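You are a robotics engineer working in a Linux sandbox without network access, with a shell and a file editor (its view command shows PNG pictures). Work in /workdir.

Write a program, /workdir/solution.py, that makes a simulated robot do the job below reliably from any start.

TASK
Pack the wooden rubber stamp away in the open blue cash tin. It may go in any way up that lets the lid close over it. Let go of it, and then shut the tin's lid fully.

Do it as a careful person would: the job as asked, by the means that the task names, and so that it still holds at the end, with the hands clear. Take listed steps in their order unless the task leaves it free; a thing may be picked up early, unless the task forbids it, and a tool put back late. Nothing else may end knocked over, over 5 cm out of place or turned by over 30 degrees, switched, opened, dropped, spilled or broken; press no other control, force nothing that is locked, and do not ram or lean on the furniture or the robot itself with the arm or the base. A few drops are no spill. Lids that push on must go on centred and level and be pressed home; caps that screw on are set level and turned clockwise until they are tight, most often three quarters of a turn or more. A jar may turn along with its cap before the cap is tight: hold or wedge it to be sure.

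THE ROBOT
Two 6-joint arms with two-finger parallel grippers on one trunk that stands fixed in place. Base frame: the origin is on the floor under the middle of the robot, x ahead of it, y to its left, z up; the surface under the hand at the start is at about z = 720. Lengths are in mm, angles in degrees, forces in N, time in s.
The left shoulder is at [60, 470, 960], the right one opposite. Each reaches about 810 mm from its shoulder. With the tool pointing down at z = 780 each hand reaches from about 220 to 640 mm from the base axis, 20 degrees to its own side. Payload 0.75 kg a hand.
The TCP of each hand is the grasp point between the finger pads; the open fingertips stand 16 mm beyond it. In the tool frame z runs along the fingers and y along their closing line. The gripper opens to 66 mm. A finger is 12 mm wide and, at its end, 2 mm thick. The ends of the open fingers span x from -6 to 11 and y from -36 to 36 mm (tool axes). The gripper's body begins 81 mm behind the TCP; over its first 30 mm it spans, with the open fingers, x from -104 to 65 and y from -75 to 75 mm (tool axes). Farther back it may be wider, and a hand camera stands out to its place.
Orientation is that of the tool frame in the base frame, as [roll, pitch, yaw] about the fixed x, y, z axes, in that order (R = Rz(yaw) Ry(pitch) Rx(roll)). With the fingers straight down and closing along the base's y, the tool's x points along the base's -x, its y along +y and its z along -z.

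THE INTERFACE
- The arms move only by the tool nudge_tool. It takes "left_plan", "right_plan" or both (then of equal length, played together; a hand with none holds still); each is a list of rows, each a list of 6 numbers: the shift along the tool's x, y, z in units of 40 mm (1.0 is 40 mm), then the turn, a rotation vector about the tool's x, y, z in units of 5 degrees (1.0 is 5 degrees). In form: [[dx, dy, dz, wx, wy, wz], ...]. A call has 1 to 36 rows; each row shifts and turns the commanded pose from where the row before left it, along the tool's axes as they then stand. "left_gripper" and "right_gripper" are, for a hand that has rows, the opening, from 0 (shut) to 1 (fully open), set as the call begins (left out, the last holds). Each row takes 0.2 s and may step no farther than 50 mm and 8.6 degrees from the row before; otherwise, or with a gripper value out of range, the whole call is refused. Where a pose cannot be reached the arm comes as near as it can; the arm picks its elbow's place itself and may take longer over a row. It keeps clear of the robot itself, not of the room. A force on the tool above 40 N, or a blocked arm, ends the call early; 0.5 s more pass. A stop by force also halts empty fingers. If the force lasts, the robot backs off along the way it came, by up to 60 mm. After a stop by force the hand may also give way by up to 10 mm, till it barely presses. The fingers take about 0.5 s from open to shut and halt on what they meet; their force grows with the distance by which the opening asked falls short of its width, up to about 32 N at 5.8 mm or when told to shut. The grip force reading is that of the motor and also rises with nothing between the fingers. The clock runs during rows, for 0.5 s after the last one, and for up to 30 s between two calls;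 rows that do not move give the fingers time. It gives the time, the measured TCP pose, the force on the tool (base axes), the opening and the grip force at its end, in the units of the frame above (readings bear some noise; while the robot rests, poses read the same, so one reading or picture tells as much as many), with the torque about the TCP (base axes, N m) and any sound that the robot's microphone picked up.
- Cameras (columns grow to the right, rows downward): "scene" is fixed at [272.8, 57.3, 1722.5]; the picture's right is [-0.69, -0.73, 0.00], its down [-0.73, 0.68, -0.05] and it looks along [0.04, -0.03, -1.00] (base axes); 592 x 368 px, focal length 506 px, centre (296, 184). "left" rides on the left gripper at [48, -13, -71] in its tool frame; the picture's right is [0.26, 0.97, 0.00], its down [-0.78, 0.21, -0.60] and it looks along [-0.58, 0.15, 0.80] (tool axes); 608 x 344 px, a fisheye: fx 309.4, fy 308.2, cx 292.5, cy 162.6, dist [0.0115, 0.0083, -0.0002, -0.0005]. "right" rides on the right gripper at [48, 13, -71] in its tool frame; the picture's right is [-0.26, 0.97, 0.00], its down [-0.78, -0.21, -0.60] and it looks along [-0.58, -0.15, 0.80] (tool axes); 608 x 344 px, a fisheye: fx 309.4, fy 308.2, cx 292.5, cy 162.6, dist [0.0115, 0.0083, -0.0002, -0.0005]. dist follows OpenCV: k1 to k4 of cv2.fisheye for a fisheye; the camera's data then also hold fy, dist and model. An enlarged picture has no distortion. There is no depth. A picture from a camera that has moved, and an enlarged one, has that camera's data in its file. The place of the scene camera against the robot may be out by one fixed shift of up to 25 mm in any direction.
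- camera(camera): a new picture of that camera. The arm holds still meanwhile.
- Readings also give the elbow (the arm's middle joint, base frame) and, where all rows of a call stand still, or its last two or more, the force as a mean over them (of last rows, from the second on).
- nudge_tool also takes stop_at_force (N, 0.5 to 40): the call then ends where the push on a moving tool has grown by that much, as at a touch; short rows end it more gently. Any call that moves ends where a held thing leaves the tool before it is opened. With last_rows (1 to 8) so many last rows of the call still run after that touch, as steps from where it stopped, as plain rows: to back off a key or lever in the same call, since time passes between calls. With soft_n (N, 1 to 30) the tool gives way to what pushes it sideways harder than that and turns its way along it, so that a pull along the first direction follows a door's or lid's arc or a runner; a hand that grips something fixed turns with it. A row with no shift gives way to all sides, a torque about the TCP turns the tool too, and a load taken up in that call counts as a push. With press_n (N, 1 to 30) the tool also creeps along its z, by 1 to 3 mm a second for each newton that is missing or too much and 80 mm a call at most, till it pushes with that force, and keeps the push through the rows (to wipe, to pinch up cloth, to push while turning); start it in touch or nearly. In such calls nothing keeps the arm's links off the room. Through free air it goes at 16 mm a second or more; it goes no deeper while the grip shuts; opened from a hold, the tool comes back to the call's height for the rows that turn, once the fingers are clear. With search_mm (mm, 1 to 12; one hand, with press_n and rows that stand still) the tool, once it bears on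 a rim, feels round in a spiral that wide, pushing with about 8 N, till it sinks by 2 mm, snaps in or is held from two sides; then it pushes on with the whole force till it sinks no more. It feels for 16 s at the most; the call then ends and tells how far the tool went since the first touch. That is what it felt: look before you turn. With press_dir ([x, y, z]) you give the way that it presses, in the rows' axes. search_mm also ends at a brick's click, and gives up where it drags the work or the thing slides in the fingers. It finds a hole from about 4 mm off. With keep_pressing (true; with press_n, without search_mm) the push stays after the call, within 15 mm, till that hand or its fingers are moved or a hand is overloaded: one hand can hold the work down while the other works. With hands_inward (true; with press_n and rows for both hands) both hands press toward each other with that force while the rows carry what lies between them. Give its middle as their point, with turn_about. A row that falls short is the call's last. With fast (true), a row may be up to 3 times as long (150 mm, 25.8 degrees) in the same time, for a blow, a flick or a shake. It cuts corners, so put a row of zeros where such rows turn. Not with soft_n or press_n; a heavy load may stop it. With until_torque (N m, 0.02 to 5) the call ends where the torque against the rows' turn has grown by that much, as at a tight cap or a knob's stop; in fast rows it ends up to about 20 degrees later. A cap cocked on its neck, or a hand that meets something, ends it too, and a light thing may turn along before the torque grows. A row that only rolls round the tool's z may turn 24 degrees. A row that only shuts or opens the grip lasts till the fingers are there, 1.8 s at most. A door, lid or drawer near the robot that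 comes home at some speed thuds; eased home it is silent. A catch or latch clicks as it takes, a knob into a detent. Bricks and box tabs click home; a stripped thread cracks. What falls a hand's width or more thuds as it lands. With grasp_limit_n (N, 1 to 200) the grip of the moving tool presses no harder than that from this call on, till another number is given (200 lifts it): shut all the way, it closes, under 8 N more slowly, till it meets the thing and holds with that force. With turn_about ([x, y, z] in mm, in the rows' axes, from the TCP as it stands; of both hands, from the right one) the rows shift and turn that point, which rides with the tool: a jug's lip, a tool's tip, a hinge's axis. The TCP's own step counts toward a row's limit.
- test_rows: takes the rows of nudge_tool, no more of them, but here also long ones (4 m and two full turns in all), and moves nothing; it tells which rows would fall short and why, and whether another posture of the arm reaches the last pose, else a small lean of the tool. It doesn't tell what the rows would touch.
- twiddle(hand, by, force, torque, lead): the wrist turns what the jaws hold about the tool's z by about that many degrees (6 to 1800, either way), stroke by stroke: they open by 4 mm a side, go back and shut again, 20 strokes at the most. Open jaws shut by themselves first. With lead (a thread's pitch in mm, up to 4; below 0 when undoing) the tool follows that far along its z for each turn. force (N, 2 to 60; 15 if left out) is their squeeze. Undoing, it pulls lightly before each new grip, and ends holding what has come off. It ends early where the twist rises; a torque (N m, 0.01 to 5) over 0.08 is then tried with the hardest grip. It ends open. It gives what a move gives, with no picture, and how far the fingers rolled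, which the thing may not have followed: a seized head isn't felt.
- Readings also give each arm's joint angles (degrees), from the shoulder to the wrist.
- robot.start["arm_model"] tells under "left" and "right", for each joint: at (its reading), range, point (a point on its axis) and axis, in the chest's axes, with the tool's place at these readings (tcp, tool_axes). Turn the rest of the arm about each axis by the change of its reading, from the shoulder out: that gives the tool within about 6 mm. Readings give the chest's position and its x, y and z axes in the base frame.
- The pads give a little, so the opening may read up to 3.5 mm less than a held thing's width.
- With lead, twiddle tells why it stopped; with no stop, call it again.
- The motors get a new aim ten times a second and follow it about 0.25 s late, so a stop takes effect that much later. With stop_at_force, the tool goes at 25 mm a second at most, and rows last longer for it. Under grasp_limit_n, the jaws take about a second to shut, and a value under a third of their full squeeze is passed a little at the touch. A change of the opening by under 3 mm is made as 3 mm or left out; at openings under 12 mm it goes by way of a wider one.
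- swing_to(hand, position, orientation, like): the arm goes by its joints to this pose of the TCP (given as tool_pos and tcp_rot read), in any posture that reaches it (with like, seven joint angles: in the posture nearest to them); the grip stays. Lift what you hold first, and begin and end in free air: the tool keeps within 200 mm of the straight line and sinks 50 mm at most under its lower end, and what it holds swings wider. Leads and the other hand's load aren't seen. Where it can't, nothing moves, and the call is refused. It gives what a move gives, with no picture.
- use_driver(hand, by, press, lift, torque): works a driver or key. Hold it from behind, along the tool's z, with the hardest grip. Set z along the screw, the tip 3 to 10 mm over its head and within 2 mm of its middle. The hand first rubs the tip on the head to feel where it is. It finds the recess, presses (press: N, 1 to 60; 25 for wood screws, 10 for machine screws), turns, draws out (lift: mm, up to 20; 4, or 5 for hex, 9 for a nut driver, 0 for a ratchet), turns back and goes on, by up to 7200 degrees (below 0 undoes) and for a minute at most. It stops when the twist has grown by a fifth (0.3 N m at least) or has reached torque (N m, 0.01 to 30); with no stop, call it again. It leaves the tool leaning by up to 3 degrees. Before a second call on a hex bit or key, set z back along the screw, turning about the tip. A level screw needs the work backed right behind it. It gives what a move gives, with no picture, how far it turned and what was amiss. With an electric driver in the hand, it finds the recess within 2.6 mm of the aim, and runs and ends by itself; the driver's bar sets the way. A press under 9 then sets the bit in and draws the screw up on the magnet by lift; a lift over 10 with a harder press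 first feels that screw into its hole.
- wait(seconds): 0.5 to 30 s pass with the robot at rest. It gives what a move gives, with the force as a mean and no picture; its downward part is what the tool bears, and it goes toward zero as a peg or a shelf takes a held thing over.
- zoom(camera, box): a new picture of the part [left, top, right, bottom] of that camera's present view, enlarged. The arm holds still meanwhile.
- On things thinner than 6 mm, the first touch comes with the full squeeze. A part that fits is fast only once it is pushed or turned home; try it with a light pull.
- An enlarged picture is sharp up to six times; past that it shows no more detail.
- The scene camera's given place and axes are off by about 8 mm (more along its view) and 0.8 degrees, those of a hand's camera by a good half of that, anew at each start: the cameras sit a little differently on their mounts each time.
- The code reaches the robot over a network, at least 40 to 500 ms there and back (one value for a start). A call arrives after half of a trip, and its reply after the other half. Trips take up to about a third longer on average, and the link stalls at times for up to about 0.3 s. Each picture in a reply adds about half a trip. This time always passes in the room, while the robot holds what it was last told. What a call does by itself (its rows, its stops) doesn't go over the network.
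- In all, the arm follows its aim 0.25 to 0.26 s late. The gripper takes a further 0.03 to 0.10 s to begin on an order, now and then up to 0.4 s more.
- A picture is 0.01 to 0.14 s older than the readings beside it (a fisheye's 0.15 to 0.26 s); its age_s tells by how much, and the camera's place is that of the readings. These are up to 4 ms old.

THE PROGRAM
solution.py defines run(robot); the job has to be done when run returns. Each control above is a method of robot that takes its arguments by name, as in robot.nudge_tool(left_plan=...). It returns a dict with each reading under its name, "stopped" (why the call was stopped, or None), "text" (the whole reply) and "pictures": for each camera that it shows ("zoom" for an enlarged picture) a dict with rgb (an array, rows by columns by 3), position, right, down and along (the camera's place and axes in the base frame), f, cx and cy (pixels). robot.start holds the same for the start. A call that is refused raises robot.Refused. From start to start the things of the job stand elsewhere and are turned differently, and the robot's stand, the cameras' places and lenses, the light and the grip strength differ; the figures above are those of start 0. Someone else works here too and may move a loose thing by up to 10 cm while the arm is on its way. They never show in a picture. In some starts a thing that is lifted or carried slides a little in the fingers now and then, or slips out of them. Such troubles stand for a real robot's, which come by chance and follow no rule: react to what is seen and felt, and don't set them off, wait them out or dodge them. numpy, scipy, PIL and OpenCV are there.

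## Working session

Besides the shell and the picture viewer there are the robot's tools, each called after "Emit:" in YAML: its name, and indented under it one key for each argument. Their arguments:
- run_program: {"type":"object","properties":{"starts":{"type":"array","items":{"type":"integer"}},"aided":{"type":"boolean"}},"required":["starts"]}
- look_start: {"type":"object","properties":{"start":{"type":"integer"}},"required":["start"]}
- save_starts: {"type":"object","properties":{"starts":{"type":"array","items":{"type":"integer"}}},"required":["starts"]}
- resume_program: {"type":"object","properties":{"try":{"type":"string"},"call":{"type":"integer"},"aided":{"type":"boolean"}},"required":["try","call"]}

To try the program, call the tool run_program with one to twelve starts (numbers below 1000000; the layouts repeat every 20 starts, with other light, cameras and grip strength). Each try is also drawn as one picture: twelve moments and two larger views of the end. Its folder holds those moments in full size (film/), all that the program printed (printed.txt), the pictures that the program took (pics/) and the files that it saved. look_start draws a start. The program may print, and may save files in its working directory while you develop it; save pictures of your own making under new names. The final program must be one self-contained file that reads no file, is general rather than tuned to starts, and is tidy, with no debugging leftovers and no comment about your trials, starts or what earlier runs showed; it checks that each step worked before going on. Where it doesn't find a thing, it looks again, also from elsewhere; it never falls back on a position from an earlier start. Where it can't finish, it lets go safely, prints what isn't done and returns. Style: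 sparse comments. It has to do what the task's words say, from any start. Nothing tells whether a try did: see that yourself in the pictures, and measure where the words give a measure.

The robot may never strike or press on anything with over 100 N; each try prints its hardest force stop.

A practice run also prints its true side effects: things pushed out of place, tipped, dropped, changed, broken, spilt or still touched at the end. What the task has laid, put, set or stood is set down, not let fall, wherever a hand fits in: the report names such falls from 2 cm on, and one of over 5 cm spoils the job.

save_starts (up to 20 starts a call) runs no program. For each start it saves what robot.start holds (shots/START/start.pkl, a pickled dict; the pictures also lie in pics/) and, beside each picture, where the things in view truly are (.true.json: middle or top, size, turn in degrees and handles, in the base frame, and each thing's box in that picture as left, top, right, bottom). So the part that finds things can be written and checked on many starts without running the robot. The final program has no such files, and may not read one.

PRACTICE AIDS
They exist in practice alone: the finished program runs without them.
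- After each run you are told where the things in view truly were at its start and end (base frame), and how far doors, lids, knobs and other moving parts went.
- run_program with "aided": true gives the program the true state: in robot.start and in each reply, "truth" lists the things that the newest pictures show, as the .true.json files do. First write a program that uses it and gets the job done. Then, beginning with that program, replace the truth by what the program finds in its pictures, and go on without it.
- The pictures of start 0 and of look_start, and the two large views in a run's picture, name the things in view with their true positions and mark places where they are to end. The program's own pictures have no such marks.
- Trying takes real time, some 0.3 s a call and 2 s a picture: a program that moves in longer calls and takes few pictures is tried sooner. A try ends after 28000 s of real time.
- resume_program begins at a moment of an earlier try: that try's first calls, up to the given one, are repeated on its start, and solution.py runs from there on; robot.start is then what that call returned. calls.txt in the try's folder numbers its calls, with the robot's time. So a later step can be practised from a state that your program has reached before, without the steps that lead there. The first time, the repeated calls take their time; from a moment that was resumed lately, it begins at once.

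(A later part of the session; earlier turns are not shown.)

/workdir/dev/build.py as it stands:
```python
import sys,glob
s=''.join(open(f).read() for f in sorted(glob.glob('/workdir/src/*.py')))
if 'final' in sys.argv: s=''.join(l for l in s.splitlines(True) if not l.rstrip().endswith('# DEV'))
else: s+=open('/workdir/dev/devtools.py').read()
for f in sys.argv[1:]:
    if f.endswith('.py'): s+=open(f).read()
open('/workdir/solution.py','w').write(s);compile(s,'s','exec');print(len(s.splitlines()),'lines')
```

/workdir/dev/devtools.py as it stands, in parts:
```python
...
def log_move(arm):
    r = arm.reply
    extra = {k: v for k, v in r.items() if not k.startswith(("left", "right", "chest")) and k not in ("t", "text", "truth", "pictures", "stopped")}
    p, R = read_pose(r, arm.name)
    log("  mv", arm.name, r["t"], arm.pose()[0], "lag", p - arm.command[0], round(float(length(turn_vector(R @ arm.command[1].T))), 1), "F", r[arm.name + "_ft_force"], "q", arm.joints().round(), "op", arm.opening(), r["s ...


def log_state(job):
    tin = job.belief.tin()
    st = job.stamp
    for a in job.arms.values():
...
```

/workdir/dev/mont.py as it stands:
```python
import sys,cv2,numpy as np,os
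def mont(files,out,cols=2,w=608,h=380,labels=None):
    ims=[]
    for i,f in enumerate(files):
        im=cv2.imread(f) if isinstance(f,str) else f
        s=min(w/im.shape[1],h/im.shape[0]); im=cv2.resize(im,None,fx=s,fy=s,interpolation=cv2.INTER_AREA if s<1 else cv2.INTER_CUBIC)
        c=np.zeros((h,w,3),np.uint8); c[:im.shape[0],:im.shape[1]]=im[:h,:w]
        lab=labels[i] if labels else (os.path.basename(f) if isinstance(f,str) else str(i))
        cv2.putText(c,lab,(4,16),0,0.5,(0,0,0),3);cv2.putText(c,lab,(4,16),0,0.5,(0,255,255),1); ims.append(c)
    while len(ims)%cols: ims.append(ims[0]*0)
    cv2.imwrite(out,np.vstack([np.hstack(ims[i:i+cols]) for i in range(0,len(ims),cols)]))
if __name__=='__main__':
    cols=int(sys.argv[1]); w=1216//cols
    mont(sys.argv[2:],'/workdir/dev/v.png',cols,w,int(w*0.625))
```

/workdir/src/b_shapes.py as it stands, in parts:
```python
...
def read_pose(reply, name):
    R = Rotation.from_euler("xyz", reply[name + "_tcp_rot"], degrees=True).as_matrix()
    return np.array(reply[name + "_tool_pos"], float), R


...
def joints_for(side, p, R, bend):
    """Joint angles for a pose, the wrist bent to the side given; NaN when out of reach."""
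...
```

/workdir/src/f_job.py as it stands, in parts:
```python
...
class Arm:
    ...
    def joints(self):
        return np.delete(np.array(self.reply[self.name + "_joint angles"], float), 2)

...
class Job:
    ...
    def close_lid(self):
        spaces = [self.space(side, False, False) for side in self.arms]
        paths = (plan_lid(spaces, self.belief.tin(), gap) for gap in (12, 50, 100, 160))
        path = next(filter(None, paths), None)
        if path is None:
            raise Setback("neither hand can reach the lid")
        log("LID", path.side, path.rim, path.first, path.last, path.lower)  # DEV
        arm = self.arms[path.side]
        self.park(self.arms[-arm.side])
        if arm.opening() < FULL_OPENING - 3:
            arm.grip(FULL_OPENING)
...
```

```bash
cd /workdir && ls runs/007_start0 && cut -c1-220 runs/007_start0/out.txt
```

```text
calls.txt
d01_fit.jpg
d02_fit.jpg
d03_fit.jpg
d04_fit.jpg
d05_fit.jpg
d06_fit.jpg
d07_fit.jpg
d08_fit.jpg
d09_fit.jpg
d10_fit.jpg
d11_stamp.jpg
d12_refit.jpg
d13_refit.jpg
d14_refit.jpg
d15_refit.jpg
d16_fit.jpg
d17_fit.jpg
d18_stamp.jpg
d19_fit.jpg
d20_fit.jpg
d21_fit.jpg
d22_fit.jpg
d23_fit.jpg
film
film.png
out.txt
pics
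printed.txt
solution.py
  mv right 4.4 [ 232.8 -419.7 1099.3] lag [ 3.2  1.7 -0.2] 0.9 F [10.9, 5.4, 8.1] q [ 15. -34. 113.   1. 100.  15.] op 66.0  
  mv left 8.4 [ 231.3  421.3 1099.9] lag [ 1.7 -0.1  0.4] 0.6 F [7.5, -4.5, 7.4] q [ 16. -34. 113.   0. 101.  16.] op 66.0  
update 0 1.0 chi 0.2 [ 0.1 -0.1  4.1 -0.3 -0.1 -0.1 -0.3]
     -> d01
  mv right 15.1 [ 428.   -33.9 1034. ] lag [ 0.8 -1.8  3.2] 0.1 F [-18.9, -22.9, -9.7] q [49. 36. 42.  3. 87. 79.] op 66.0  
update 1 0.97 chi 3.2 [-5.1 -1.9 -3.9 -0.3  0.2  0.4  0. ]
     -> d02
update 1 0.99 chi 2.5 [ 6.5 -3.4  3.6  0.6  1.8 -1.6  0.1]
     -> d03
  mv right 20.9 [367.6   6.3 954.2] lag [  2.2   0.9 -15.1] 1.8 F [12.4, 22.8, 0.8] q [ 62.  28.  75. -18.  56.  -3.] op 66.0  
update 1 0.75 chi 0.4 [-0.2  0.1 -0.2  0.   0.1 -0.1  0. ]
     -> d04
update 1 0.99 chi 0.8 [-2.2  0.5 -0.7  0.3  0.1  0.1 -0.1]
     -> d05
  mv right 27.1 [ 232.3 -421.4 1097.6] lag [ 2.7  0.1 -1.9] 0.9 F [10.3, 4.1, 7.0] q [ 14. -34. 113.   2. 101.  16.] op 66.0  
  mv left 31.7 [ 440.9  112.9 1031.6] lag [-1.5  4.2  0.8] 0.2 F [-14.1, 14.3, -6.8] q [41. 23. 64.  5. 78. 71.] op 66.0  
update -1 0.99 chi 1.8 [ 2.1  2.3 -1.   0.2 -0.2 -0.6  0. ]
     -> d06
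update -1 0.98 chi 0.9 [ 2.  12.4 -2.5  1.3 -0.1  0.4 -0.3]
     -> d07
  mv left 37.7 [294.3 110.3 968. ] lag [ 1.9 -0.1 -5.4] 1.2 F [5.4, -13.9, 0.1] q [ 69.  -1. 121. -53.  36.  32.] op 66.0  
update -1 0.85 chi 1.1 [ 0.1 -0.2 -0.5 -0.1  0.2  0.1  0. ]
     -> d08
update -1 0.98 chi 2.6 [ 1.1 -5.6  3.5 -0.5 -0.1 -0.3  0.2]
     -> d09
  mv left 43.2 [ 230.9  423.4 1094.8] lag [ 1.2  2.  -4.7] 0.5 F [1.9, 0.0, -9.4] q [ 15. -34. 113.  -1. 101.  16.] op 66.0  
update 0 1.0 chi 0.0 [-0.  -0.1 -0.  -0.1 -0.   0.  -0. ]
     -> d10
stamp? [ 307.2 -156.7  750. ] 0.62
     -> d11
STATE tin [456.   36.1] 169.9 104.6 stamp (array([ 306.4, -161.9,  756.9]), [0.01, -0.0, 1.0], 96) packed False cpu 2
TRUTH tin [455.0, 37.0, 724.0] 170.0 105.0 stamp [307.0, -163.0, 759.0] 97.0 0 [720.0, 798.0]
  cal [ 0.5  0.4 -0.1 -1.5 -0.7 -1.1 -0.2 -0.1  0.4  1.5 -0.9 -0.7 -3.4  4.6 -2.7 -0.4 -0.1  0.2  2.8 -1.4 -1.   0.   0.1 -0.4 14.7 -5.9 -3.9  0.4  0.  -0.2]
PLAN packing (np.float64(2.167349921086244), 1) [ 67.9  25.5 127.9 -83.   34.7 136.3]
  mv right 52.9 [ 271.7 -161.4  845.8] lag [2.7 4.6 8.2] 1.3 F [0.1, 2.0, 7.1] q [ 74.  13. 131. -66.  41. 125.] op 66.0  
refit 0.92 [ 1.4 -3.4  0.2  0.2  0.1  0.7]
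     -> d12
  mv right 56.3 [ 293.6 -165.5  807.2] lag [0.9 1.5 4.4] 0.6 F [-5.2, -11.7, 5.9] q [ 70.  20. 130. -77.  37. 134.] op 66.0  
   settle [-0.9 -1.5 -4.4]
  mv right 57.5 [ 294.2 -165.1  805.4] lag [2.2 3.1 6.1] 0.8 F [-3.1, -4.8, 7.2] q [ 69.  20. 130. -77.  37. 134.] op 66.0  
   settle [-1.5 -1.9 -2.6]
  mv right 58.7 [ 294.7 -164.3  804.7] lag [4.  5.4 7.5] 1.2 F [1.9, 2.8, 6.1] q [ 69.  21. 130. -78.  37. 136.] op 66.0  
   settle [-2.  -2.7 -1.9]
  mv right 60.0 [ 293.6 -167.7  803. ] lag [4.4 4.1 7.4] 1.2 F [2.4, 4.3, 5.1] q [ 70.  21. 131. -79.  37. 137.] op 66.0  
   settle [-0.8  0.7 -0.2]
refit 0.84 [ 0.6 -0.1  0.2  0.   0.8  0.2]
     -> d13
  mv right 62.7 [ 306.5 -170.2  782.1] lag [ 0.9 -0.   5.4] 0.5 F [-5.1, -8.3, 7.0] q [ 67.  25. 130. -85.  35. 141.] op 66.0  
   settle [2.8 4.9 1.8]
  mv right 64.0 [ 308.5 -165.7  783.3] lag [0.6 0.5 5.2] 0.6 F [-6.6, -10.5, 5.5] q [ 67.  25. 129. -84.  35. 140.] op 66.0  
   settle [0.7 0.4 0.5]
  mv right 65.8 [ 309.  -165.   783.2] lag [1.1 1.2 5.1] 0.7 F [-3.9, -8.1, 5.2] q [ 67.  25. 129. -84.  35. 140.] op 29.0  
opening 29.0
  mv right 69.0 [ 299.8 -166.9  830.1] lag [ 1.5  0.4 -4.4] 0.4 F [5.4, 10.4, -10.6] q [ 68.  16. 129. -70.  38. 124.] op 29.2  
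refit 0.84 [ 4.5 -0.2 -1.6  0.9 -4.1 -0.1]
     -> d14
RELEASE 2.2 [ 46.9  52.1  76.6  54.4  26.7 102.4]
  mv right 75.9 [423.4  28.3 839.2] lag [-3.5  0.1  2.8] 0.8 F [-13.6, -14.0, 3.6] q [ 46.  42.  77.  44.  34. 117.] op 29.2  
refit 0.81 [-1.3  1.2 -3.8  2.5 -1.6 -1.1]
     -> d15
update 1 0.91 chi 1.5 [ 0.7 -1.7 -0.3 -0.2  0.2 -0.4  0. ]
     -> d16
  mv right 78.5 [427.4  31.5 819.7] lag [0.6 3.3 6.4] 0.6 F [3.1, 2.8, 4.2] q [ 46.  45.  77.  47.  31. 114.] op 29.2  
   settle [-0.6 -3.3 -6.4]
  mv right 79.8 [426.4  30.1 816.5] lag [0.1 4.6 8.3] 0.9 F [3.1, 3.7, 4.7] q [ 46.  45.  78.  48.  31. 112.] op 29.2  
   settle [ 0.4 -1.9 -3.2]
  mv right 82.2 [424.4  28.2 774.1] lag [-2.   2.7  5.9] 0.4 F [-9.3, -9.9, 7.0] q [ 46.  49.  78.  54.  28. 105.] op 29.2  
   settle [ 2.5 -0.  -0.8]
  mv right 83.5 [426.   27.5 772.9] lag [-2.3  2.   5.3] 0.3 F [-13.4, -12.6, 5.7] q [ 46.  50.  78.  54.  28. 105.] op 29.2  
   settle [0.9 0.7 0.4]
  mv right 85.7 [425.7  27.2 757.3] lag [-2.6  1.8  4.8] 0.4 F [-11.7, -11.7, 7.7] q [ 46.  52.  77.  56.  27. 103.] op 29.2  
   settle [1.1 1.  1. ]
STATE tin [456.2  36.3] 169.9 104.7 stamp (array([428.6,  54.6, 745. ]), [-0.19, -0.97, 0.16], -11) packed False cpu 5
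TRUTH tin [455.0, 37.0, 724.0] 170.0 105.0 stamp [428.0, 54.0, 753.0] -9.0 72 [725.0, 780.0]
  cal [ 0.6  0.5 -0.3 -1.7 -0.5 -1.1 -0.3 -0.1  0.4  1.5 -1.  -0.8 -3.4  4.4 -2.7 -0.4  0.   0.2  2.8 -1.4 -1.   0.   0.1 -0.4 15.  -5.1 -3.8  0.3  0.  -0.2]
  mv right 88.5 [427.2  27.8 757.9] lag [-1.1  2.4  5.4] 0.5 F [-10.9, -9.3, 6.3] q [ 46.  52.  77.  57.  28. 102.] op 48.1  
  mv right 91.5 [422.9  22.7 809.6] lag [ -4.1  -1.6 -21.8] 2.1 F [0.7, 2.3, -8.5] q [ 46.  45.  78.  46.  33. 115.] op 48.1  
  mv right 97.3 [ 232.4 -420.8 1098.7] lag [ 2.8  0.6 -0.7] 1.1 F [11.0, 4.2, 6.5] q [ 14. -34. 113.   3. 101.  16.] op 48.1  
update 0 1.0 chi 0.0 [-0. -0.  0. -0. -0.  0. -0.]
     -> d17
stamp? [429.4  58.6 750. ] 0.67
     -> d18
STATE tin [456.2  36.4] 169.9 104.7 stamp (array([428.3,  53.2, 739.1]), [-0.15, -0.99, -0.02], -9) packed True cpu 6
TRUTH tin [455.0, 37.0, 724.0] 170.0 105.0 stamp [428.0, 51.0, 740.0] -9.0 89 [723.0, 756.0]
  cal [ 0.6  0.5 -0.4 -1.7 -0.5 -1.1 -0.3 -0.1  0.4  1.5 -0.9 -0.8 -3.4  4.4 -2.7 -0.4  0.   0.2  2.8 -1.4 -1.   0.   0.1 -0.4 15.1 -5.5 -3.8  0.4  0.  -0.2]
LID -1 (125, 140, 0) [ 90. -12.   0.] [90. 37.  0.] -1
  mv left 106.3 [313.2 211.3 910.1] lag [-0.1  1.1  1.8] 0.2 F [-3.2, 8.2, 7.4] q [ 79.  26. 137.  80. -84.  -6.] op 66.0  
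update -1 1.0 chi 4.5 [ -6.2 -12.8   0.2  -0.9   0.3  -1.4   0.1]
     -> d19
  mv left 108.4 [315.1 212.2 912.4] lag [1.  1.9 4.1] 0.8 F [-2.3, 6.8, 6.3] q [ 79.  26. 137.  79. -84.  -6.] op 66.0  
   settle [-0.9 -1.9 -4.1]
  mv left 109.6 [314.5 211.4 908.7] lag [1.1 2.6 3.6] 0.7 F [0.5, 9.2, 7.2] q [ 79.  27. 137.  79. -84.  -5.] op 66.0  
   settle [-0.3 -1.  -0.4]
  mv left 112.2 [371.3 198.7 908.9] lag [-1.3  0.6  3.9] 0.5 F [-4.9, 8.3, 6.9] q [ 69.  29. 131.  69. -80.  -8.] op 66.0  
   settle [ 2.   0.9 -0.6]
  mv left 120.2 [345.9  49.6 883.8] lag [ 2.9 32.2 34.8] 19.0 F [-2.7, 12.0, 4.4] q [ 73.  30. 117.  61. -55. -79.] op 66.0  
  mv left 123.7 [343.6  20.2 847.1] lag [ 0.8  3.  -0.7] 0.7 F [-4.6, 12.7, 3.9] q [  74.   35.  107.   76.  -45. -108.] op 66.0  
update -1 0.91 chi 0.7 [-0.6 -0.6  0.9  0.1 -0.1 -0.1 -2.3]
     -> d20
STATE tin [456.6  35.9] 169.7 18.4 stamp (array([428.3,  53.2, 739.1]), [-0.15, -0.99, -0.02], -9) packed True cpu 6
TRUTH tin [455.0, 37.0, 724.0] 170.0 18.6 stamp [427.0, 51.0, 740.0] -9.0 89 [723.0, 756.0]
  cal [ 0.5  0.5 -0.3 -1.7 -0.5 -1.  -0.7 -0.3  0.7  2.1 -1.5 -1.6 -3.4  4.5 -2.7 -0.4  0.   0.2  2.8 -1.7 -0.8 -0.2 -0.1 -0.5 16.1 -3.5 -3.6  0.2  0.1 -0.4]
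  mv left 127.7 [342.4   9.9 828.3] lag [-0.7  2.8 -0.6] 0.4 F [-4.3, 11.5, 2.9] q [  74.   38.  101.   86.  -43. -124.] op 66.0  
   settle [ 1.3 -1.3  3.8]
  mv left 129.0 [342.5   9.6 828.1] lag [-1.6  3.5 -3.8] 0.7 F [-4.8, 13.4, 1.0] q [  74.   38.  101.   86.  -43. -125.] op 66.0  
   settle [ 1.3 -1.   3.9]
  mv left 130.2 [342.6   9.4 828.1] lag [-2.4  4.  -6.9] 1.1 F [-4.8, 10.2, 0.1] q [  74.   38.  101.   87.  -43. -126.] op 66.0  
   settle [ 1.1 -0.8  4. ]
  mv left 131.5 [342.8   9.4 827.8] lag [ -3.1   4.7 -10.3] 1.4 F [-6.6, 9.1, -2.8] q [  74.   38.  101.   88.  -42. -126.] op 66.0  
   settle [ 1.  -0.8  4.2]
  mv left 132.8 [342.9   9.1 827.9] lag [ -3.7   5.  -13.6] 1.9 F [-5.6, 8.8, -4.0] q [  74.   38.  100.   88.  -42. -127.] op 66.0  
   settle [ 0.8 -0.5  4.2]
  mv left 134.0 [343.1   8.9 828.2] lag [ -4.1   5.1 -16.6] 2.0 F [-4.6, 5.9, -6.5] q [  74.   38.  100.   89.  -42. -128.] op 66.0  
  mv left 137.4 [344.8  -1.5 821.5] lag [-3.   1.9 -2.9] 0.4 F [-5.6, 13.8, 2.6] q [  74.   40.   94.  100.  -43. -144.] op 66.0  
   settle [-0.4  3.1 -9.6]
  mv left 138.6 [345.2  -1.8 816.9] lag [-2.4 -0.9  0.1] 0.4 F [-4.4, 2.5, 2.5] q [  74.   41.   94.   99.  -43. -142.] op 66.0  
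   settle [-0.8  3.3 -5. ]
  mv left 139.9 [345.2  -0.3 815.2] lag [-1.9 -2.1  2.3] 0.4 F [-1.2, -3.7, 2.3] q [  74.   41.   94.   98.  -43. -141.] op 66.0  
   settle [-0.8  1.8 -3.3]
  mv left 141.1 [345.3   0.6 814.4] lag [-1.2 -2.6  4.1] 0.6 F [-1.1, -5.7, 2.3] q [  74.   41.   94.   98.  -43. -140.] op 66.0  
   settle [-0.9  0.9 -2.5]
  mv left 142.4 [345.2   1.2 812.1] lag [-0.6 -2.8  3.7] 0.6 F [-0.9, -5.5, 2.2] q [  74.   41.   95.   97.  -43. -140.] op 66.0  
   settle [-0.8  0.3 -0.2]
STATE tin [456.6  35.9] 169.7 18.4 stamp (array([428.3,  53.2, 739.1]), [-0.15, -0.99, -0.02], -9) packed True cpu 6
TRUTH tin [456.0, 35.0, 724.0] 171.0 3.9 stamp [429.0, 49.0, 740.0] -8.0 89 [723.0, 756.0]
  cal [ 0.5  0.5 -0.3 -1.7 -0.5 -1.  -0.7 -0.3  0.7  2.1 -1.5 -1.6 -3.4  4.5 -2.7 -0.4  0.   0.2  2.8 -1.7 -0.8 -0.2 -0.1 -0.5 16.1 -3.5 -3.6  0.2  0.1 -0.4]
  mv left 147.1 [323.6  11.5 810.6] lag [12.5  1.1  2.1] 1.6 F [11.2, -12.2, -1.0] q [  77.   40.   98.   96.  -46. -137.] op 64.6  
update -1 0.95 chi 92.6 [-13.8   0.5  -1.1   0.6  -0.3  -1.1   3.1]
     -> d21
STATE tin [456.6  35.9] 169.7 0.0 stamp (array([428.3,  53.2, 739.1]), [-0.15, -0.99, -0.02], -9) packed True cpu 6
TRUTH tin [441.0, 38.0, 724.0] 168.0 2.6 stamp [414.0, 53.0, 740.0] -10.0 89 [723.0, 756.0]
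  cal [ 0.5  0.5 -0.3 -1.7 -0.5 -1.  -0.7 -0.3  0.7  2.1 -1.5 -1.6 -3.4  4.5 -2.7 -0.4  0.   0.2  2.8 -1.7 -0.8 -0.2 -0.1 -0.5 16.1 -3.5 -3.6  0.2  0.1 -0.4]
  mv left 156.7 [ 367.9  387.8 1014.1] lag [138.9 -35.6 -84.8] 62.9 F [-2.2, -0.6, -7.5] q [ 16.  11.  89.  -2. 109. -40.] op 66.0  ('EXTRA', {'heard': 'thud'})
  mv left 159.7 [ 231.4  422.  1098.6] lag [ 1.7  0.7 -1. ] 0.6 F [7.2, -3.3, 8.9] q [ 16. -33. 112.  -2. 102.  16.] op 66.0  
update 0 0.29 chi 0.3 [ 0.1 -0.1 -0.  -0.  -0.  -0.1  1.7]
     -> d22
update 0 0.99 chi 1.7 [ 1.5  0.2  1.4  0.2 -0.  -0.   0.7]
     -> d23
STATE tin [435.7  39.8] 166.7 -0.4 stamp (array([428.3,  53.2, 739.1]), [-0.15, -0.99, -0.02], -9) packed True cpu 7
TRUTH tin [435.0, 40.0, 724.0] 167.0 -0.0 stamp [409.0, 55.0, 740.0] -11.0 89 [723.0, 756.0]
  cal [ 0.5  0.5 -0.3 -1.7 -0.5 -1.  -0.6 -0.3  0.7  2.1 -1.5 -1.6 -3.4  4.5 -2.7 -0.4  0.   0.2  2.8 -1.7 -0.8 -0.2 -0.  -0.5 16.7 -1.  -4.8  0.1  0.1 -0.4]
```

View /workdir/runs/007_start0/film.png

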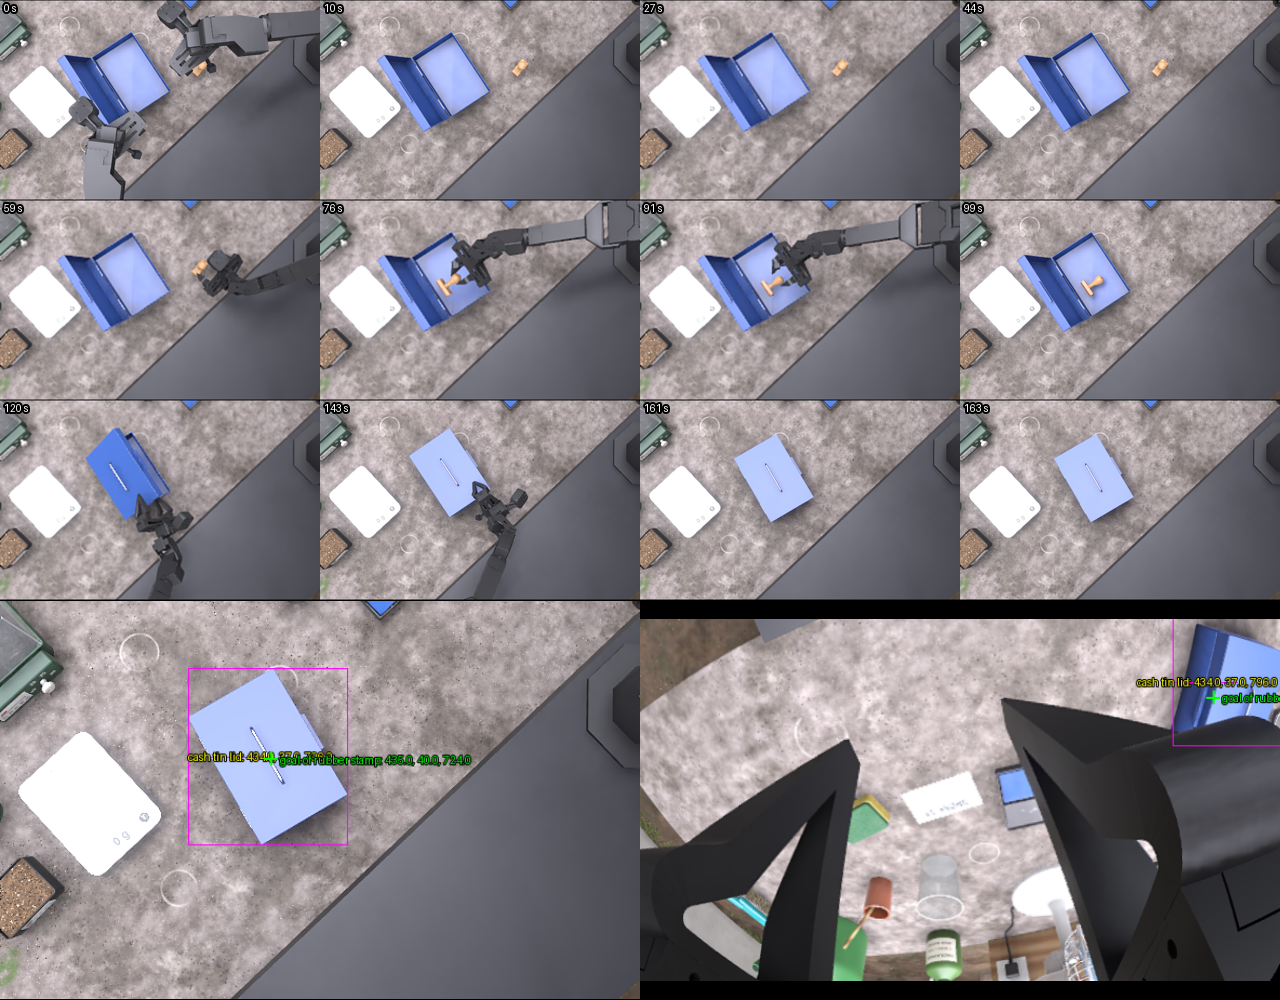

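```bash
cd /workdir && python3 dev/mont.py 3 runs/007_start0/d1[2-6]_*.jpg runs/007_start0/d19*.jpg runs/007_start0/d2[01]*.jpg runs/007_start0/d18*.jpg && tail -22 runs/007_start0/calls.txt | cut -c1-260
```

```text
60 127.7 s nudge_tool
61 129.0 s nudge_tool
62 130.2 s nudge_tool
63 131.5 s nudge_tool
64 132.8 s nudge_tool
65 134.0 s nudge_tool
66 137.4 s nudge_tool
67 138.6 s nudge_tool
68 139.9 s nudge_tool
69 141.1 s nudge_tool
70 142.4 s nudge_tool
71 142.8 s camera
72 147.1 s nudge_tool
73 147.5 s zoom
74 148.0 s camera
75 156.7 s nudge_tool
76 159.7 s nudge_tool
77 160.0 s zoom
78 160.6 s camera
79 161.2 s zoom
80 161.8 s camera
81 162.2 s camera
```

View /workdir/dev/v.png

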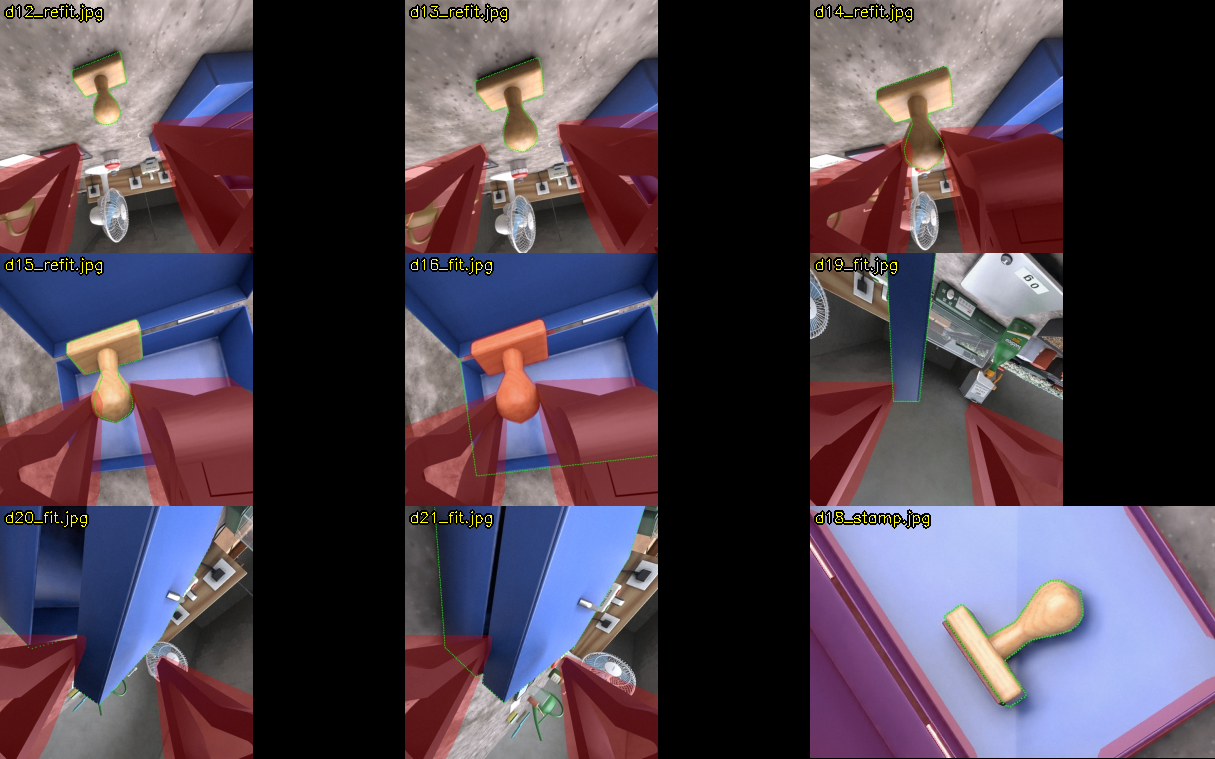

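```bash
cd /workdir && python3 - <<'E'
s=open('dev/devtools.py').read()
s=s.replace('''    p, R = read_pose(r, arm.name)
''','''    p, R = read_pose(r, arm.name)
    q = arm.joints()
    qc = min((joints_for(arm.side, *arm.command, b) for b in (1, -1)), key=lambda o: np.abs(o - q).max())
    qm = min((joints_for(arm.side, p, R, b) for b in (1, -1)), key=lambda o: np.abs(o - q).max())
    with open("moves.pkl", "ab") as f:
        pickle.dump(dict(side=arm.side, t=r["t"], q=q, qc=qc, qm=qm, held=bool(arm.held), F=r[arm.name + "_ft_force"]), f)
''')
open('dev/devtools.py','w').write(s)
s=open('src/f_job.py').read()
s=s.replace("for gap in (12, 50, 100, 160)","for gap in (19, 50, 100, 160)")
open('src/f_job.py','w').write(s)
E
python3 dev/build.py
```

```text
1448 lines
```

Emit:
run_program:
  starts: [1,2,3,4]
  aided: true

```text
start 1: the program ran to its end; ended at 140 s after 73 calls; force stops 0; side effects: none; picture: runs/008_start1/film.png
truly, at the start (base frame, mm): rubber stamp middle [381.0, -136.0, 759.0], turned 6.0 degrees; cash tin top [428.0, 64.0, 724.0], turned 143.0 degrees; cash tin lid middle [507.0, 167.0, 854.0], turned to 105.0 degrees (shut 0.0, open 105.0); cash tin middle [428.0, 64.0, 746.0], turned 143.0 degrees; dial middle [590.0, -215.0, 768.0], turned to 0.0 degrees (shut 0.0, open 355.0); ink pad middle [510.0, -340.0, 728.0], turned -90.0 degrees; kitchen timer middle [590.0, -215.0, 737.0], turned -90.0 degrees
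truly, at the end (base frame, mm): rubber stamp middle [422.0, 75.0, 740.0], turned -113.0 degrees; cash tin top [428.0, 64.0, 724.0], turned 142.0 degrees; cash tin lid middle [426.0, 62.0, 796.0], turned to -0.0 degrees (shut 0.0, open 105.0)
truly, parts that move: cash tin lid turns from 0 (shut) to 105 (open) degrees: 105 at the start, -0 to 105 on the way, -0 at the end; dial turns from 0 (shut) to 355 (open) degrees: 0 at the start, 0 to 0 on the way, 0 at the end; bench scale tare button slides from 0 (shut) to 2 (open) mm: -0 at the start, -0 to -0 on the way, -0 at the end; desk fan speed dial turns from 0 (shut) to 120 (open) degrees: 0 at the start, 0 to 0 on the way, 0 at the end; thermostat dial turns from 0 (shut) to 180 (open) degrees: 0 at the start, 0 to 0 on the way, 0 at the end

start 2: the program ran to its end; ended at 149 s after 77 calls; force stops 0; side effects: none; picture: runs/008_start2/film.png
truly, at the start (base frame, mm): rubber stamp middle [487.0, -122.0, 759.0], turned 21.0 degrees; cash tin top [457.0, 58.0, 724.0], turned 1.0 degrees; cash tin lid middle [459.0, -72.0, 854.0], turned to 105.0 degrees (shut 0.0, open 105.0); cash tin middle [457.0, 58.0, 746.0], turned 1.0 degrees; bench scale tare button middle [464.0, 325.0, 739.0], slid to -0.0 (shut 0.0, open 2.0)
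truly, at the end (base frame, mm): cash tin top [459.0, 58.0, 724.0], turned 1.0 degrees; cash tin lid middle [459.0, 61.0, 796.0], turned to -0.0 degrees (shut 0.0, open 105.0); bench scale tare button middle [464.0, 325.0, 739.0], slid to -0.0 (shut 0.0, open 2.0)
truly, parts that move: cash tin lid turns from 0 (shut) to 105 (open) degrees: 105 at the start, -0 to 105 on the way, -0 at the end; bench scale tare button slides from 0 (shut) to 2 (open) mm: -0 at the start, -0 to -0 on the way, -0 at the end; dial turns from 0 (shut) to 355 (open) degrees: 0 at the start, 0 to 0 on the way, 0 at the end; desk fan vanes turns from 0 (shut) to 180 (open) degrees: 0 at the start, 0 to 0 on the way, 0 at the end; thermostat dial turns from 0 (shut) to 180 (open) degrees: 0 at the start, 0 to 0 on the way, 0 at the end; desk fan speed dial turns from 0 (shut) to 120 (open) degrees: 0 at the start, 0 to 0 on the way, 0 at the end

start 3: the program ran to its end; ended at 146 s after 78 calls; force stops 0; side effects: none; picture: runs/008_start3/film.png
truly, at the start (base frame, mm): rubber stamp middle [474.0, -155.0, 759.0], turned 172.0 degrees; cash tin top [426.0, 38.0, 724.0], turned -122.0 degrees; cash tin lid middle [315.0, 107.0, 854.0], turned to 105.0 degrees (shut 0.0, open 105.0); cash tin middle [426.0, 38.0, 746.0], turned -122.0 degrees; ink pad middle [510.0, -290.0, 728.0], turned -90.0 degrees; dial middle [590.0, -165.0, 768.0], turned to 0.0 degrees (shut 0.0, open 355.0); kitchen timer middle [590.0, -165.0, 737.0], turned -90.0 degrees
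truly, at the end (base frame, mm): rubber stamp middle [418.0, 33.0, 740.0], turned -15.0 degrees; cash tin top [427.0, 38.0, 724.0], turned -122.0 degrees; cash tin lid middle [430.0, 37.0, 796.0], turned to -0.0 degrees (shut 0.0, open 105.0); bench scale tare button middle [464.0, 325.0, 739.0], slid to -0.0 (shut 0.0, open 2.0)
truly, parts that move: cash tin lid turns from 0 (shut) to 105 (open) degrees: 105 at the start, -0 to 105 on the way, -0 at the end; dial turns from 0 (shut) to 355 (open) degrees: 0 at the start, 0 to 0 on the way, 0 at the end; bench scale tare button slides from 0 (shut) to 2 (open) mm: -0 at the start, -0 to -0 on the way, -0 at the end; desk fan speed dial turns from 0 (shut) to 120 (open) degrees: 0 at the start, 0 to 0 on the way, 0 at the end; desk fan vanes turns from 0 (shut) to 180 (open) degrees: 0 at the start, 0 to 0 on the way, 0 at the end

start 4: the program ran to its end; ended at 154 s after 84 calls; force stops 0; side effects: none; picture: runs/008_start4/film.png
truly, at the start (base frame, mm): rubber stamp middle [323.0, -177.0, 759.0], turned -5.0 degrees; cash tin top [524.0, 87.0, 724.0], turned 30.0 degrees; cash tin lid middle [589.0, -26.0, 854.0], turned to 105.0 degrees (shut 0.0, open 105.0); bench scale tare button middle [464.0, 325.0, 739.0], slid to -0.0 (shut 0.0, open 2.0); cash tin middle [524.0, 87.0, 746.0], turned 30.0 degrees; bench scale middle [550.0, 380.0, 729.0], turned -90.0 degrees
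truly, at the end (base frame, mm): rubber stamp middle [504.0, 66.0, 740.0], turned -60.0 degrees; cash tin top [509.0, 78.0, 724.0], turned 32.0 degrees; cash tin lid middle [508.0, 81.0, 796.0], turned to -0.0 degrees (shut 0.0, open 105.0); bench scale tare button middle [464.0, 325.0, 739.0], slid to -0.0 (shut 0.0, open 2.0)
truly, parts that move: cash tin lid turns from 0 (shut) to 105 (open) degrees: 105 at the start, -0 to 105 on the way, -0 at the end; bench scale tare button slides from 0 (shut) to 2 (open) mm: -0 at the start, -0 to -0 on the way, -0 at the end; dial turns from 0 (shut) to 355 (open) degrees: 0 at the start, 0 to 0 on the way, 0 at the end; desk fan vanes turns from 0 (shut) to 180 (open) degrees: 0 at the start, 0 to 0 on the way, 0 at the end; thermostat dial turns from 0 (shut) to 180 (open) degrees: 0 at the start, 0 to 0 on the way, 0 at the end; plant mister trigger turns from 0 (shut) to 20 (open) degrees: -0 at the start, -0 to -0 on the way, -0 at the end; desk fan speed dial turns from 0 (shut) to 120 (open) degrees: 0 at the start, 0 to 0 on the way, 0 at the end; printer power key slides from 0 (shut) to 4 (open) mm: -0 at the start, -0 to -0 on the way, -0 at the end
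```

```bash
cd /workdir && for s in 1 2 3 4; do echo == $s; grep -E "PLAN|RELEASE|LID|STATE|TRUTH|EXTRA|refit|stamp\?" runs/008_start$s/out.txt | sed 's/array//g; s/np.float64//g' | cut -c1-170; done
```

```text
== 1
stamp? [ 376.7 -137.1  750. ] 0.72
STATE tin [424.   64.4] 142.1 104.6 stamp (([ 376. , -136.1,  758. ]), [0.0, -0.02, 1.0], 6) packed False cpu 2
TRUTH tin [428.0, 64.0, 724.0] 143.0 105.0 stamp [381.0, -136.0, 759.0] 6.0 0 [720.0, 798.0]
PLAN packing ((1.5712095161446424), -1) [  55.7   58.3   67.7   91.3   23.7 -107.4]
refit 1.0 [-4.7 -3.2 -3.6  1.5  0.3 -0.4]
refit 0.88 [ 0.5  0.4  0.3 -0.5  0.2 -0.3]
refit 0.9 [-0.  -0.7  0.1 -0.5  0.1 -0.5]
RELEASE 1.0 [  53.5   39.4   99.6  -32.    21.5 -121.7]
refit 0.82 [ 0.4 -0.8 -0.7 -0.  -0.2  0.4]
STATE tin [423.5  65. ] 142.0 104.7 stamp (([417.6,  72.5, 742.8]), [-0.92, 0.38, 0.08], -113) packed False cpu 6
TRUTH tin [428.0, 64.0, 724.0] 143.0 105.0 stamp [422.0, 74.0, 748.0] -112.0 84 [727.0, 769.0]
stamp? [409.4  75.8 750. ] 0.57
stamp? [510.3 527.9 750. ] 0.57
STATE tin [423.5  65.1] 142.0 104.7 stamp (([417.8,  75.9, 736.3]), [-0.91, 0.4, 0.08], -114) packed True cpu 8
TRUTH tin [428.0, 64.0, 724.0] 143.0 105.0 stamp [422.0, 75.0, 740.0] -113.0 89 [723.0, 756.0]
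LID -1 (95, 170, 0) [180. -12.   0.] [180.  37.   0.] -1
STATE tin [422.7  65.3] 142.1 20.4 stamp (([417.8,  75.9, 736.3]), [-0.91, 0.4, 0.08], -114) packed True cpu 8
TRUTH tin [428.0, 64.0, 724.0] 142.0 20.6 stamp [422.0, 75.0, 740.0] -113.0 89 [723.0, 756.0]
STATE tin [422.7  65.3] 142.1 20.4 stamp (([417.8,  75.9, 736.3]), [-0.91, 0.4, 0.08], -114) packed True cpu 8
TRUTH tin [428.0, 64.0, 724.0] 142.0 6.0 stamp [422.0, 75.0, 740.0] -113.0 89 [723.0, 756.0]
  mv left 132.1 [295.9  48.9 820.6] lag [ 2.3 -0.7  3.2] 0.5 F [-5.8, 21.8, 4.0] q [ 74.  55.  58. -34.  96.  42.] op 66.0  ('EXTRA', {'heard': 'thud'})
STATE tin [423.   64.9] 142.1 -0.1 stamp (([417.8,  75.9, 736.3]), [-0.91, 0.4, 0.08], -114) packed True cpu 8
TRUTH tin [428.0, 64.0, 724.0] 142.0 -0.0 stamp [422.0, 75.0, 740.0] -113.0 89 [723.0, 756.0]
STATE tin [423.   64.9] 142.1 -0.0 stamp (([417.8,  75.9, 736.3]), [-0.91, 0.4, 0.08], -114) packed True cpu 9
TRUTH tin [428.0, 64.0, 724.0] 142.0 -0.0 stamp [422.0, 75.0, 740.0] -113.0 89 [723.0, 756.0]
== 2
stamp? [ 485.3 -124.3  750. ] 0.93
STATE tin [454.8  61.1] 1.8 104.2 stamp (([ 487.7, -117.9,  758.6]), [0.0, -0.01, 1.0], 21) packed False cpu 2
TRUTH tin [457.0, 58.0, 724.0] 1.0 105.0 stamp [487.0, -122.0, 759.0] 21.0 0 [720.0, 798.0]
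PLAN packing ((3.364677474476713), 1) [  24.2   48.4   83.4   66.1   52.9 -117.2]
refit 0.85 [-5.   7.7  1.9 -0.7  0.   1. ]
refit 0.83 [ 1.3  1.9 -0.8 -0.3  0.1  0.1]
refit 0.76 [ 0.2 -0.9  0.7  0.3  0.1 -0.3]
RELEASE 3.5 [ 63.4  60.4  56.1 -27.6  41.  -94.6]
refit 0.53 [ 0.6  0.3  1.4  1.  18.5  1.1]
RELEASE 6.3 [ 64.2  63.2  53.2 -43.5  41.7 -84.2]
refit 0.52 [ 0.4 -0.1  0.7 -0.1  0.6 -0.1]
STATE tin [457.   64.6] 1.8 104.4 stamp (([452.8,  78.9, 750.9]), [-0.93, -0.02, 0.35], 91) packed False cpu 5
TRUTH tin [457.0, 58.0, 724.0] 1.0 105.0 stamp [452.0, 69.0, 755.0] 90.0 87 [736.0, 774.0]
stamp? [442.2  77.2 750. ] 0.58
STATE tin [457.   64.5] 1.8 104.4 stamp (([450. ,  78.7, 735.7]), [-0.99, 0.09, 0.09], -95) packed True cpu 6
TRUTH tin [457.0, 58.0, 724.0] 1.0 105.0 stamp [451.0, 72.0, 740.0] 85.0 89 [723.0, 756.0]
LID -1 (-125, 140, 0) [-105.  -12.    0.] [-90.  37.   0.] 1
STATE tin [456.6  64.8] 2.4 16.0 stamp (([450. ,  78.7, 735.7]), [-0.99, 0.09, 0.09], -95) packed True cpu 6
TRUTH tin [457.0, 58.0, 724.0] 1.0 16.0 stamp [451.0, 72.0, 740.0] 85.0 89 [723.0, 756.0]
STATE tin [456.6  64.8] 2.4 16.0 stamp (([450. ,  78.7, 735.7]), [-0.99, 0.09, 0.09], -95) packed True cpu 6
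TRUTH tin [459.0, 58.0, 724.0] 1.0 7.7 stamp [453.0, 73.0, 740.0] 84.0 89 [723.0, 756.0]
  mv left 140.8 [316.  111.5 816.5] lag [ 1.6  1.8 -7.8] 1.3 F [2.4, -12.5, -10.6] q [ 78.  34. 109. 108. -61.  34.] op 65.9  ('EXTRA', {'heard': 'thud'})
STATE tin [457.5  64.1] 2.4 0.1 stamp (([450. ,  78.7, 735.7]), [-0.99, 0.09, 0.09], -95) packed True cpu 7
TRUTH tin [459.0, 58.0, 724.0] 1.0 -0.0 stamp [453.0, 73.0, 740.0] 84.0 89 [723.0, 756.0]
STATE tin [457.5  64.1] 2.3 0.1 stamp (([450. ,  78.7, 735.7]), [-0.99, 0.09, 0.09], -95) packed True cpu 7
TRUTH tin [459.0, 58.0, 724.0] 1.0 -0.0 stamp [453.0, 73.0, 740.0] 84.0 89 [723.0, 756.0]
== 3
stamp? [ 465.3 -147.6  750. ] 0.72
STATE tin [418.2  42.9] 238.7 104.2 stamp (([ 467.5, -148.8,  756.2]), [0.01, 0.04, 1.0], 173) packed False cpu 2
TRUTH tin [426.0, 38.0, 724.0] -122.0 105.0 stamp [474.0, -155.0, 759.0] 172.0 0 [720.0, 798.0]
PLAN packing ((1.1000945243492084), 1) [ 23.7  40.5 101.9 -96.8 -41.3  52.3]
refit 0.99 [ 6.1  1.6  1.6 -0.4  1.3  0.2]
refit 0.95 [ 0.5 -0.6  1.2 -0.7  0.2  0.4]
refit 0.86 [ 0.8  0.2 -2.4  0.9  0.6  1.6]
RELEASE 1.1 [  49.3   49.6   80.8 -142.9  -26.1  -56.2]
refit 0.88 [-0.   0.9 -2.6  2.1  0.7 -0.1]
STATE tin [419.1  41.8] 238.9 104.5 stamp (([411.7,  39.5, 741.9]), [-0.28, -0.96, 0.05], -17) packed False cpu 5
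TRUTH tin [426.0, 38.0, 724.0] -122.0 105.0 stamp [417.0, 33.0, 748.0] -17.0 82 [726.0, 769.0]
stamp? [410.6  43.  750. ] 0.82
STATE tin [419.   41.8] 238.9 104.4 stamp (([410.2,  38.7, 737.2]), [-0.26, -0.97, -0.02], -15) packed True cpu 5
TRUTH tin [426.0, 38.0, 724.0] -122.0 105.0 stamp [417.0, 32.0, 740.0] -16.0 89 [723.0, 756.0]
LID 1 (125, 140, 0) [ 90. -12.   0.] [90. 30.  0.] -1
STATE tin [420.4  41.8] 238.9 19.1 stamp (([410.2,  38.7, 737.2]), [-0.26, -0.97, -0.02], -15) packed True cpu 6
TRUTH tin [426.0, 38.0, 724.0] -122.0 19.5 stamp [417.0, 32.0, 740.0] -16.0 89 [723.0, 756.0]
STATE tin [420.4  41.8] 238.9 19.1 stamp (([410.2,  38.7, 737.2]), [-0.26, -0.97, -0.02], -15) packed True cpu 6
TRUTH tin [427.0, 38.0, 724.0] -122.0 7.6 stamp [418.0, 33.0, 740.0] -15.0 89 [723.0, 756.0]
  mv right 139.3 [ 392.4 -103.9  813.4] lag [ 0.3  0.6 -9.1] 1.1 F [7.8, 6.9, -9.9] q [ 42.  30. 125. -14. -34.  90.] op 66.0  ('EXTRA', {'heard': 'thud'})
STATE tin [420.4  41.4] 239.0 -0.7 stamp (([410.2,  38.7, 737.2]), [-0.26, -0.97, -0.02], -15) packed True cpu 6
TRUTH tin [427.0, 38.0, 724.0] -122.0 -0.0 stamp [418.0, 33.0, 740.0] -15.0 89 [723.0, 756.0]
STATE tin [420.3  41.4] 239.1 -0.6 stamp (([410.2,  38.7, 737.2]), [-0.26, -0.97, -0.02], -15) packed True cpu 6
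TRUTH tin [427.0, 38.0, 724.0] -122.0 -0.0 stamp [418.0, 33.0, 740.0] -15.0 89 [723.0, 756.0]
== 4
stamp? [ 338.4 -179.9  750. ] 0.75
STATE tin [530.4  85.2] 30.6 105.4 stamp (([ 335.4, -181. ,  756.1]), [0.0, 0.02, 1.0], 176) packed False cpu 2
TRUTH tin [524.0, 87.0, 724.0] 30.0 105.0 stamp [323.0, -177.0, 759.0] -5.0 0 [720.0, 798.0]
PLAN packing ((4.061270450569813), -1) [  63.1   61.6   66.7  132.8   19.4 -140.9]
refit 0.85 [-12.2   2.6  -4.7   2.3   0.8  -0.8]
refit 0.87 [ 1.2 -2.2 -1.   1.2 -0.  -0.6]
refit 0.84 [ 0.2  0.2  1.3  0.9  0.5 -1. ]
RELEASE 2.5 [ 44.2  53.4  66.8  -7.1  41.2 -96.8]
refit 0.68 [ 0.2  0.9  4.  -3.2  3.8 -0.2]
STATE tin [530.3  85.4] 30.6 105.4 stamp (([523. ,  73.9, 750.1]), [-0.83, -0.48, 0.29], 120) packed False cpu 9
TRUTH tin [524.0, 87.0, 724.0] 30.0 105.0 stamp [518.0, 75.0, 753.0] -61.0 75 [726.0, 779.0]
stamp? [528.7  71.9 750. ] 0.79
STATE tin [530.4  85.3] 30.6 105.4 stamp (([526.9,  74.1, 740.6]), [-0.88, -0.48, 0.04], -62) packed True cpu 9
TRUTH tin [524.0, 87.0, 724.0] 30.0 105.0 stamp [517.0, 75.0, 740.0] -62.0 89 [723.0, 756.0]
LID 1 (-125, 140, 0) [-90.  12.   0.] [-90.  30.   0.] 1
STATE tin [528.4  85.4] 29.9 21.0 stamp (([526.9,  74.1, 740.6]), [-0.88, -0.48, 0.04], -62) packed True cpu 10
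TRUTH tin [524.0, 87.0, 724.0] 30.0 20.9 stamp [517.0, 75.0, 740.0] -62.0 89 [723.0, 756.0]
STATE tin [528.4  85.4] 29.9 21.0 stamp (([526.9,  74.1, 740.6]), [-0.88, -0.48, 0.04], -62) packed True cpu 10
TRUTH tin [524.0, 88.0, 724.0] 29.0 5.7 stamp [517.0, 76.0, 740.0] -63.0 89 [723.0, 756.0]
STATE tin [528.4  85.4] 29.9 0.0 stamp (([526.9,  74.1, 740.6]), [-0.88, -0.48, 0.04], -62) packed True cpu 10
TRUTH tin [509.0, 78.0, 724.0] 32.0 2.1 stamp [504.0, 66.0, 740.0] -60.0 89 [723.0, 756.0]
  mv right 149.4 [ 450.7 -293.6 1077.1] lag [222.4 124.8 -22.7] 59.1 F [14.2, 6.1, 4.4] q [ 21.  -6.  98.   8.  59. -32.] op 65.9  ('EXTRA', {'heard': 'thud'})
STATE tin [513.6  76.6] 32.5 0.4 stamp (([526.9,  74.1, 740.6]), [-0.88, -0.48, 0.04], -62) packed True cpu 11
TRUTH tin [509.0, 78.0, 724.0] 32.0 -0.0 stamp [504.0, 66.0, 740.0] -60.0 89 [723.0, 756.0]
```

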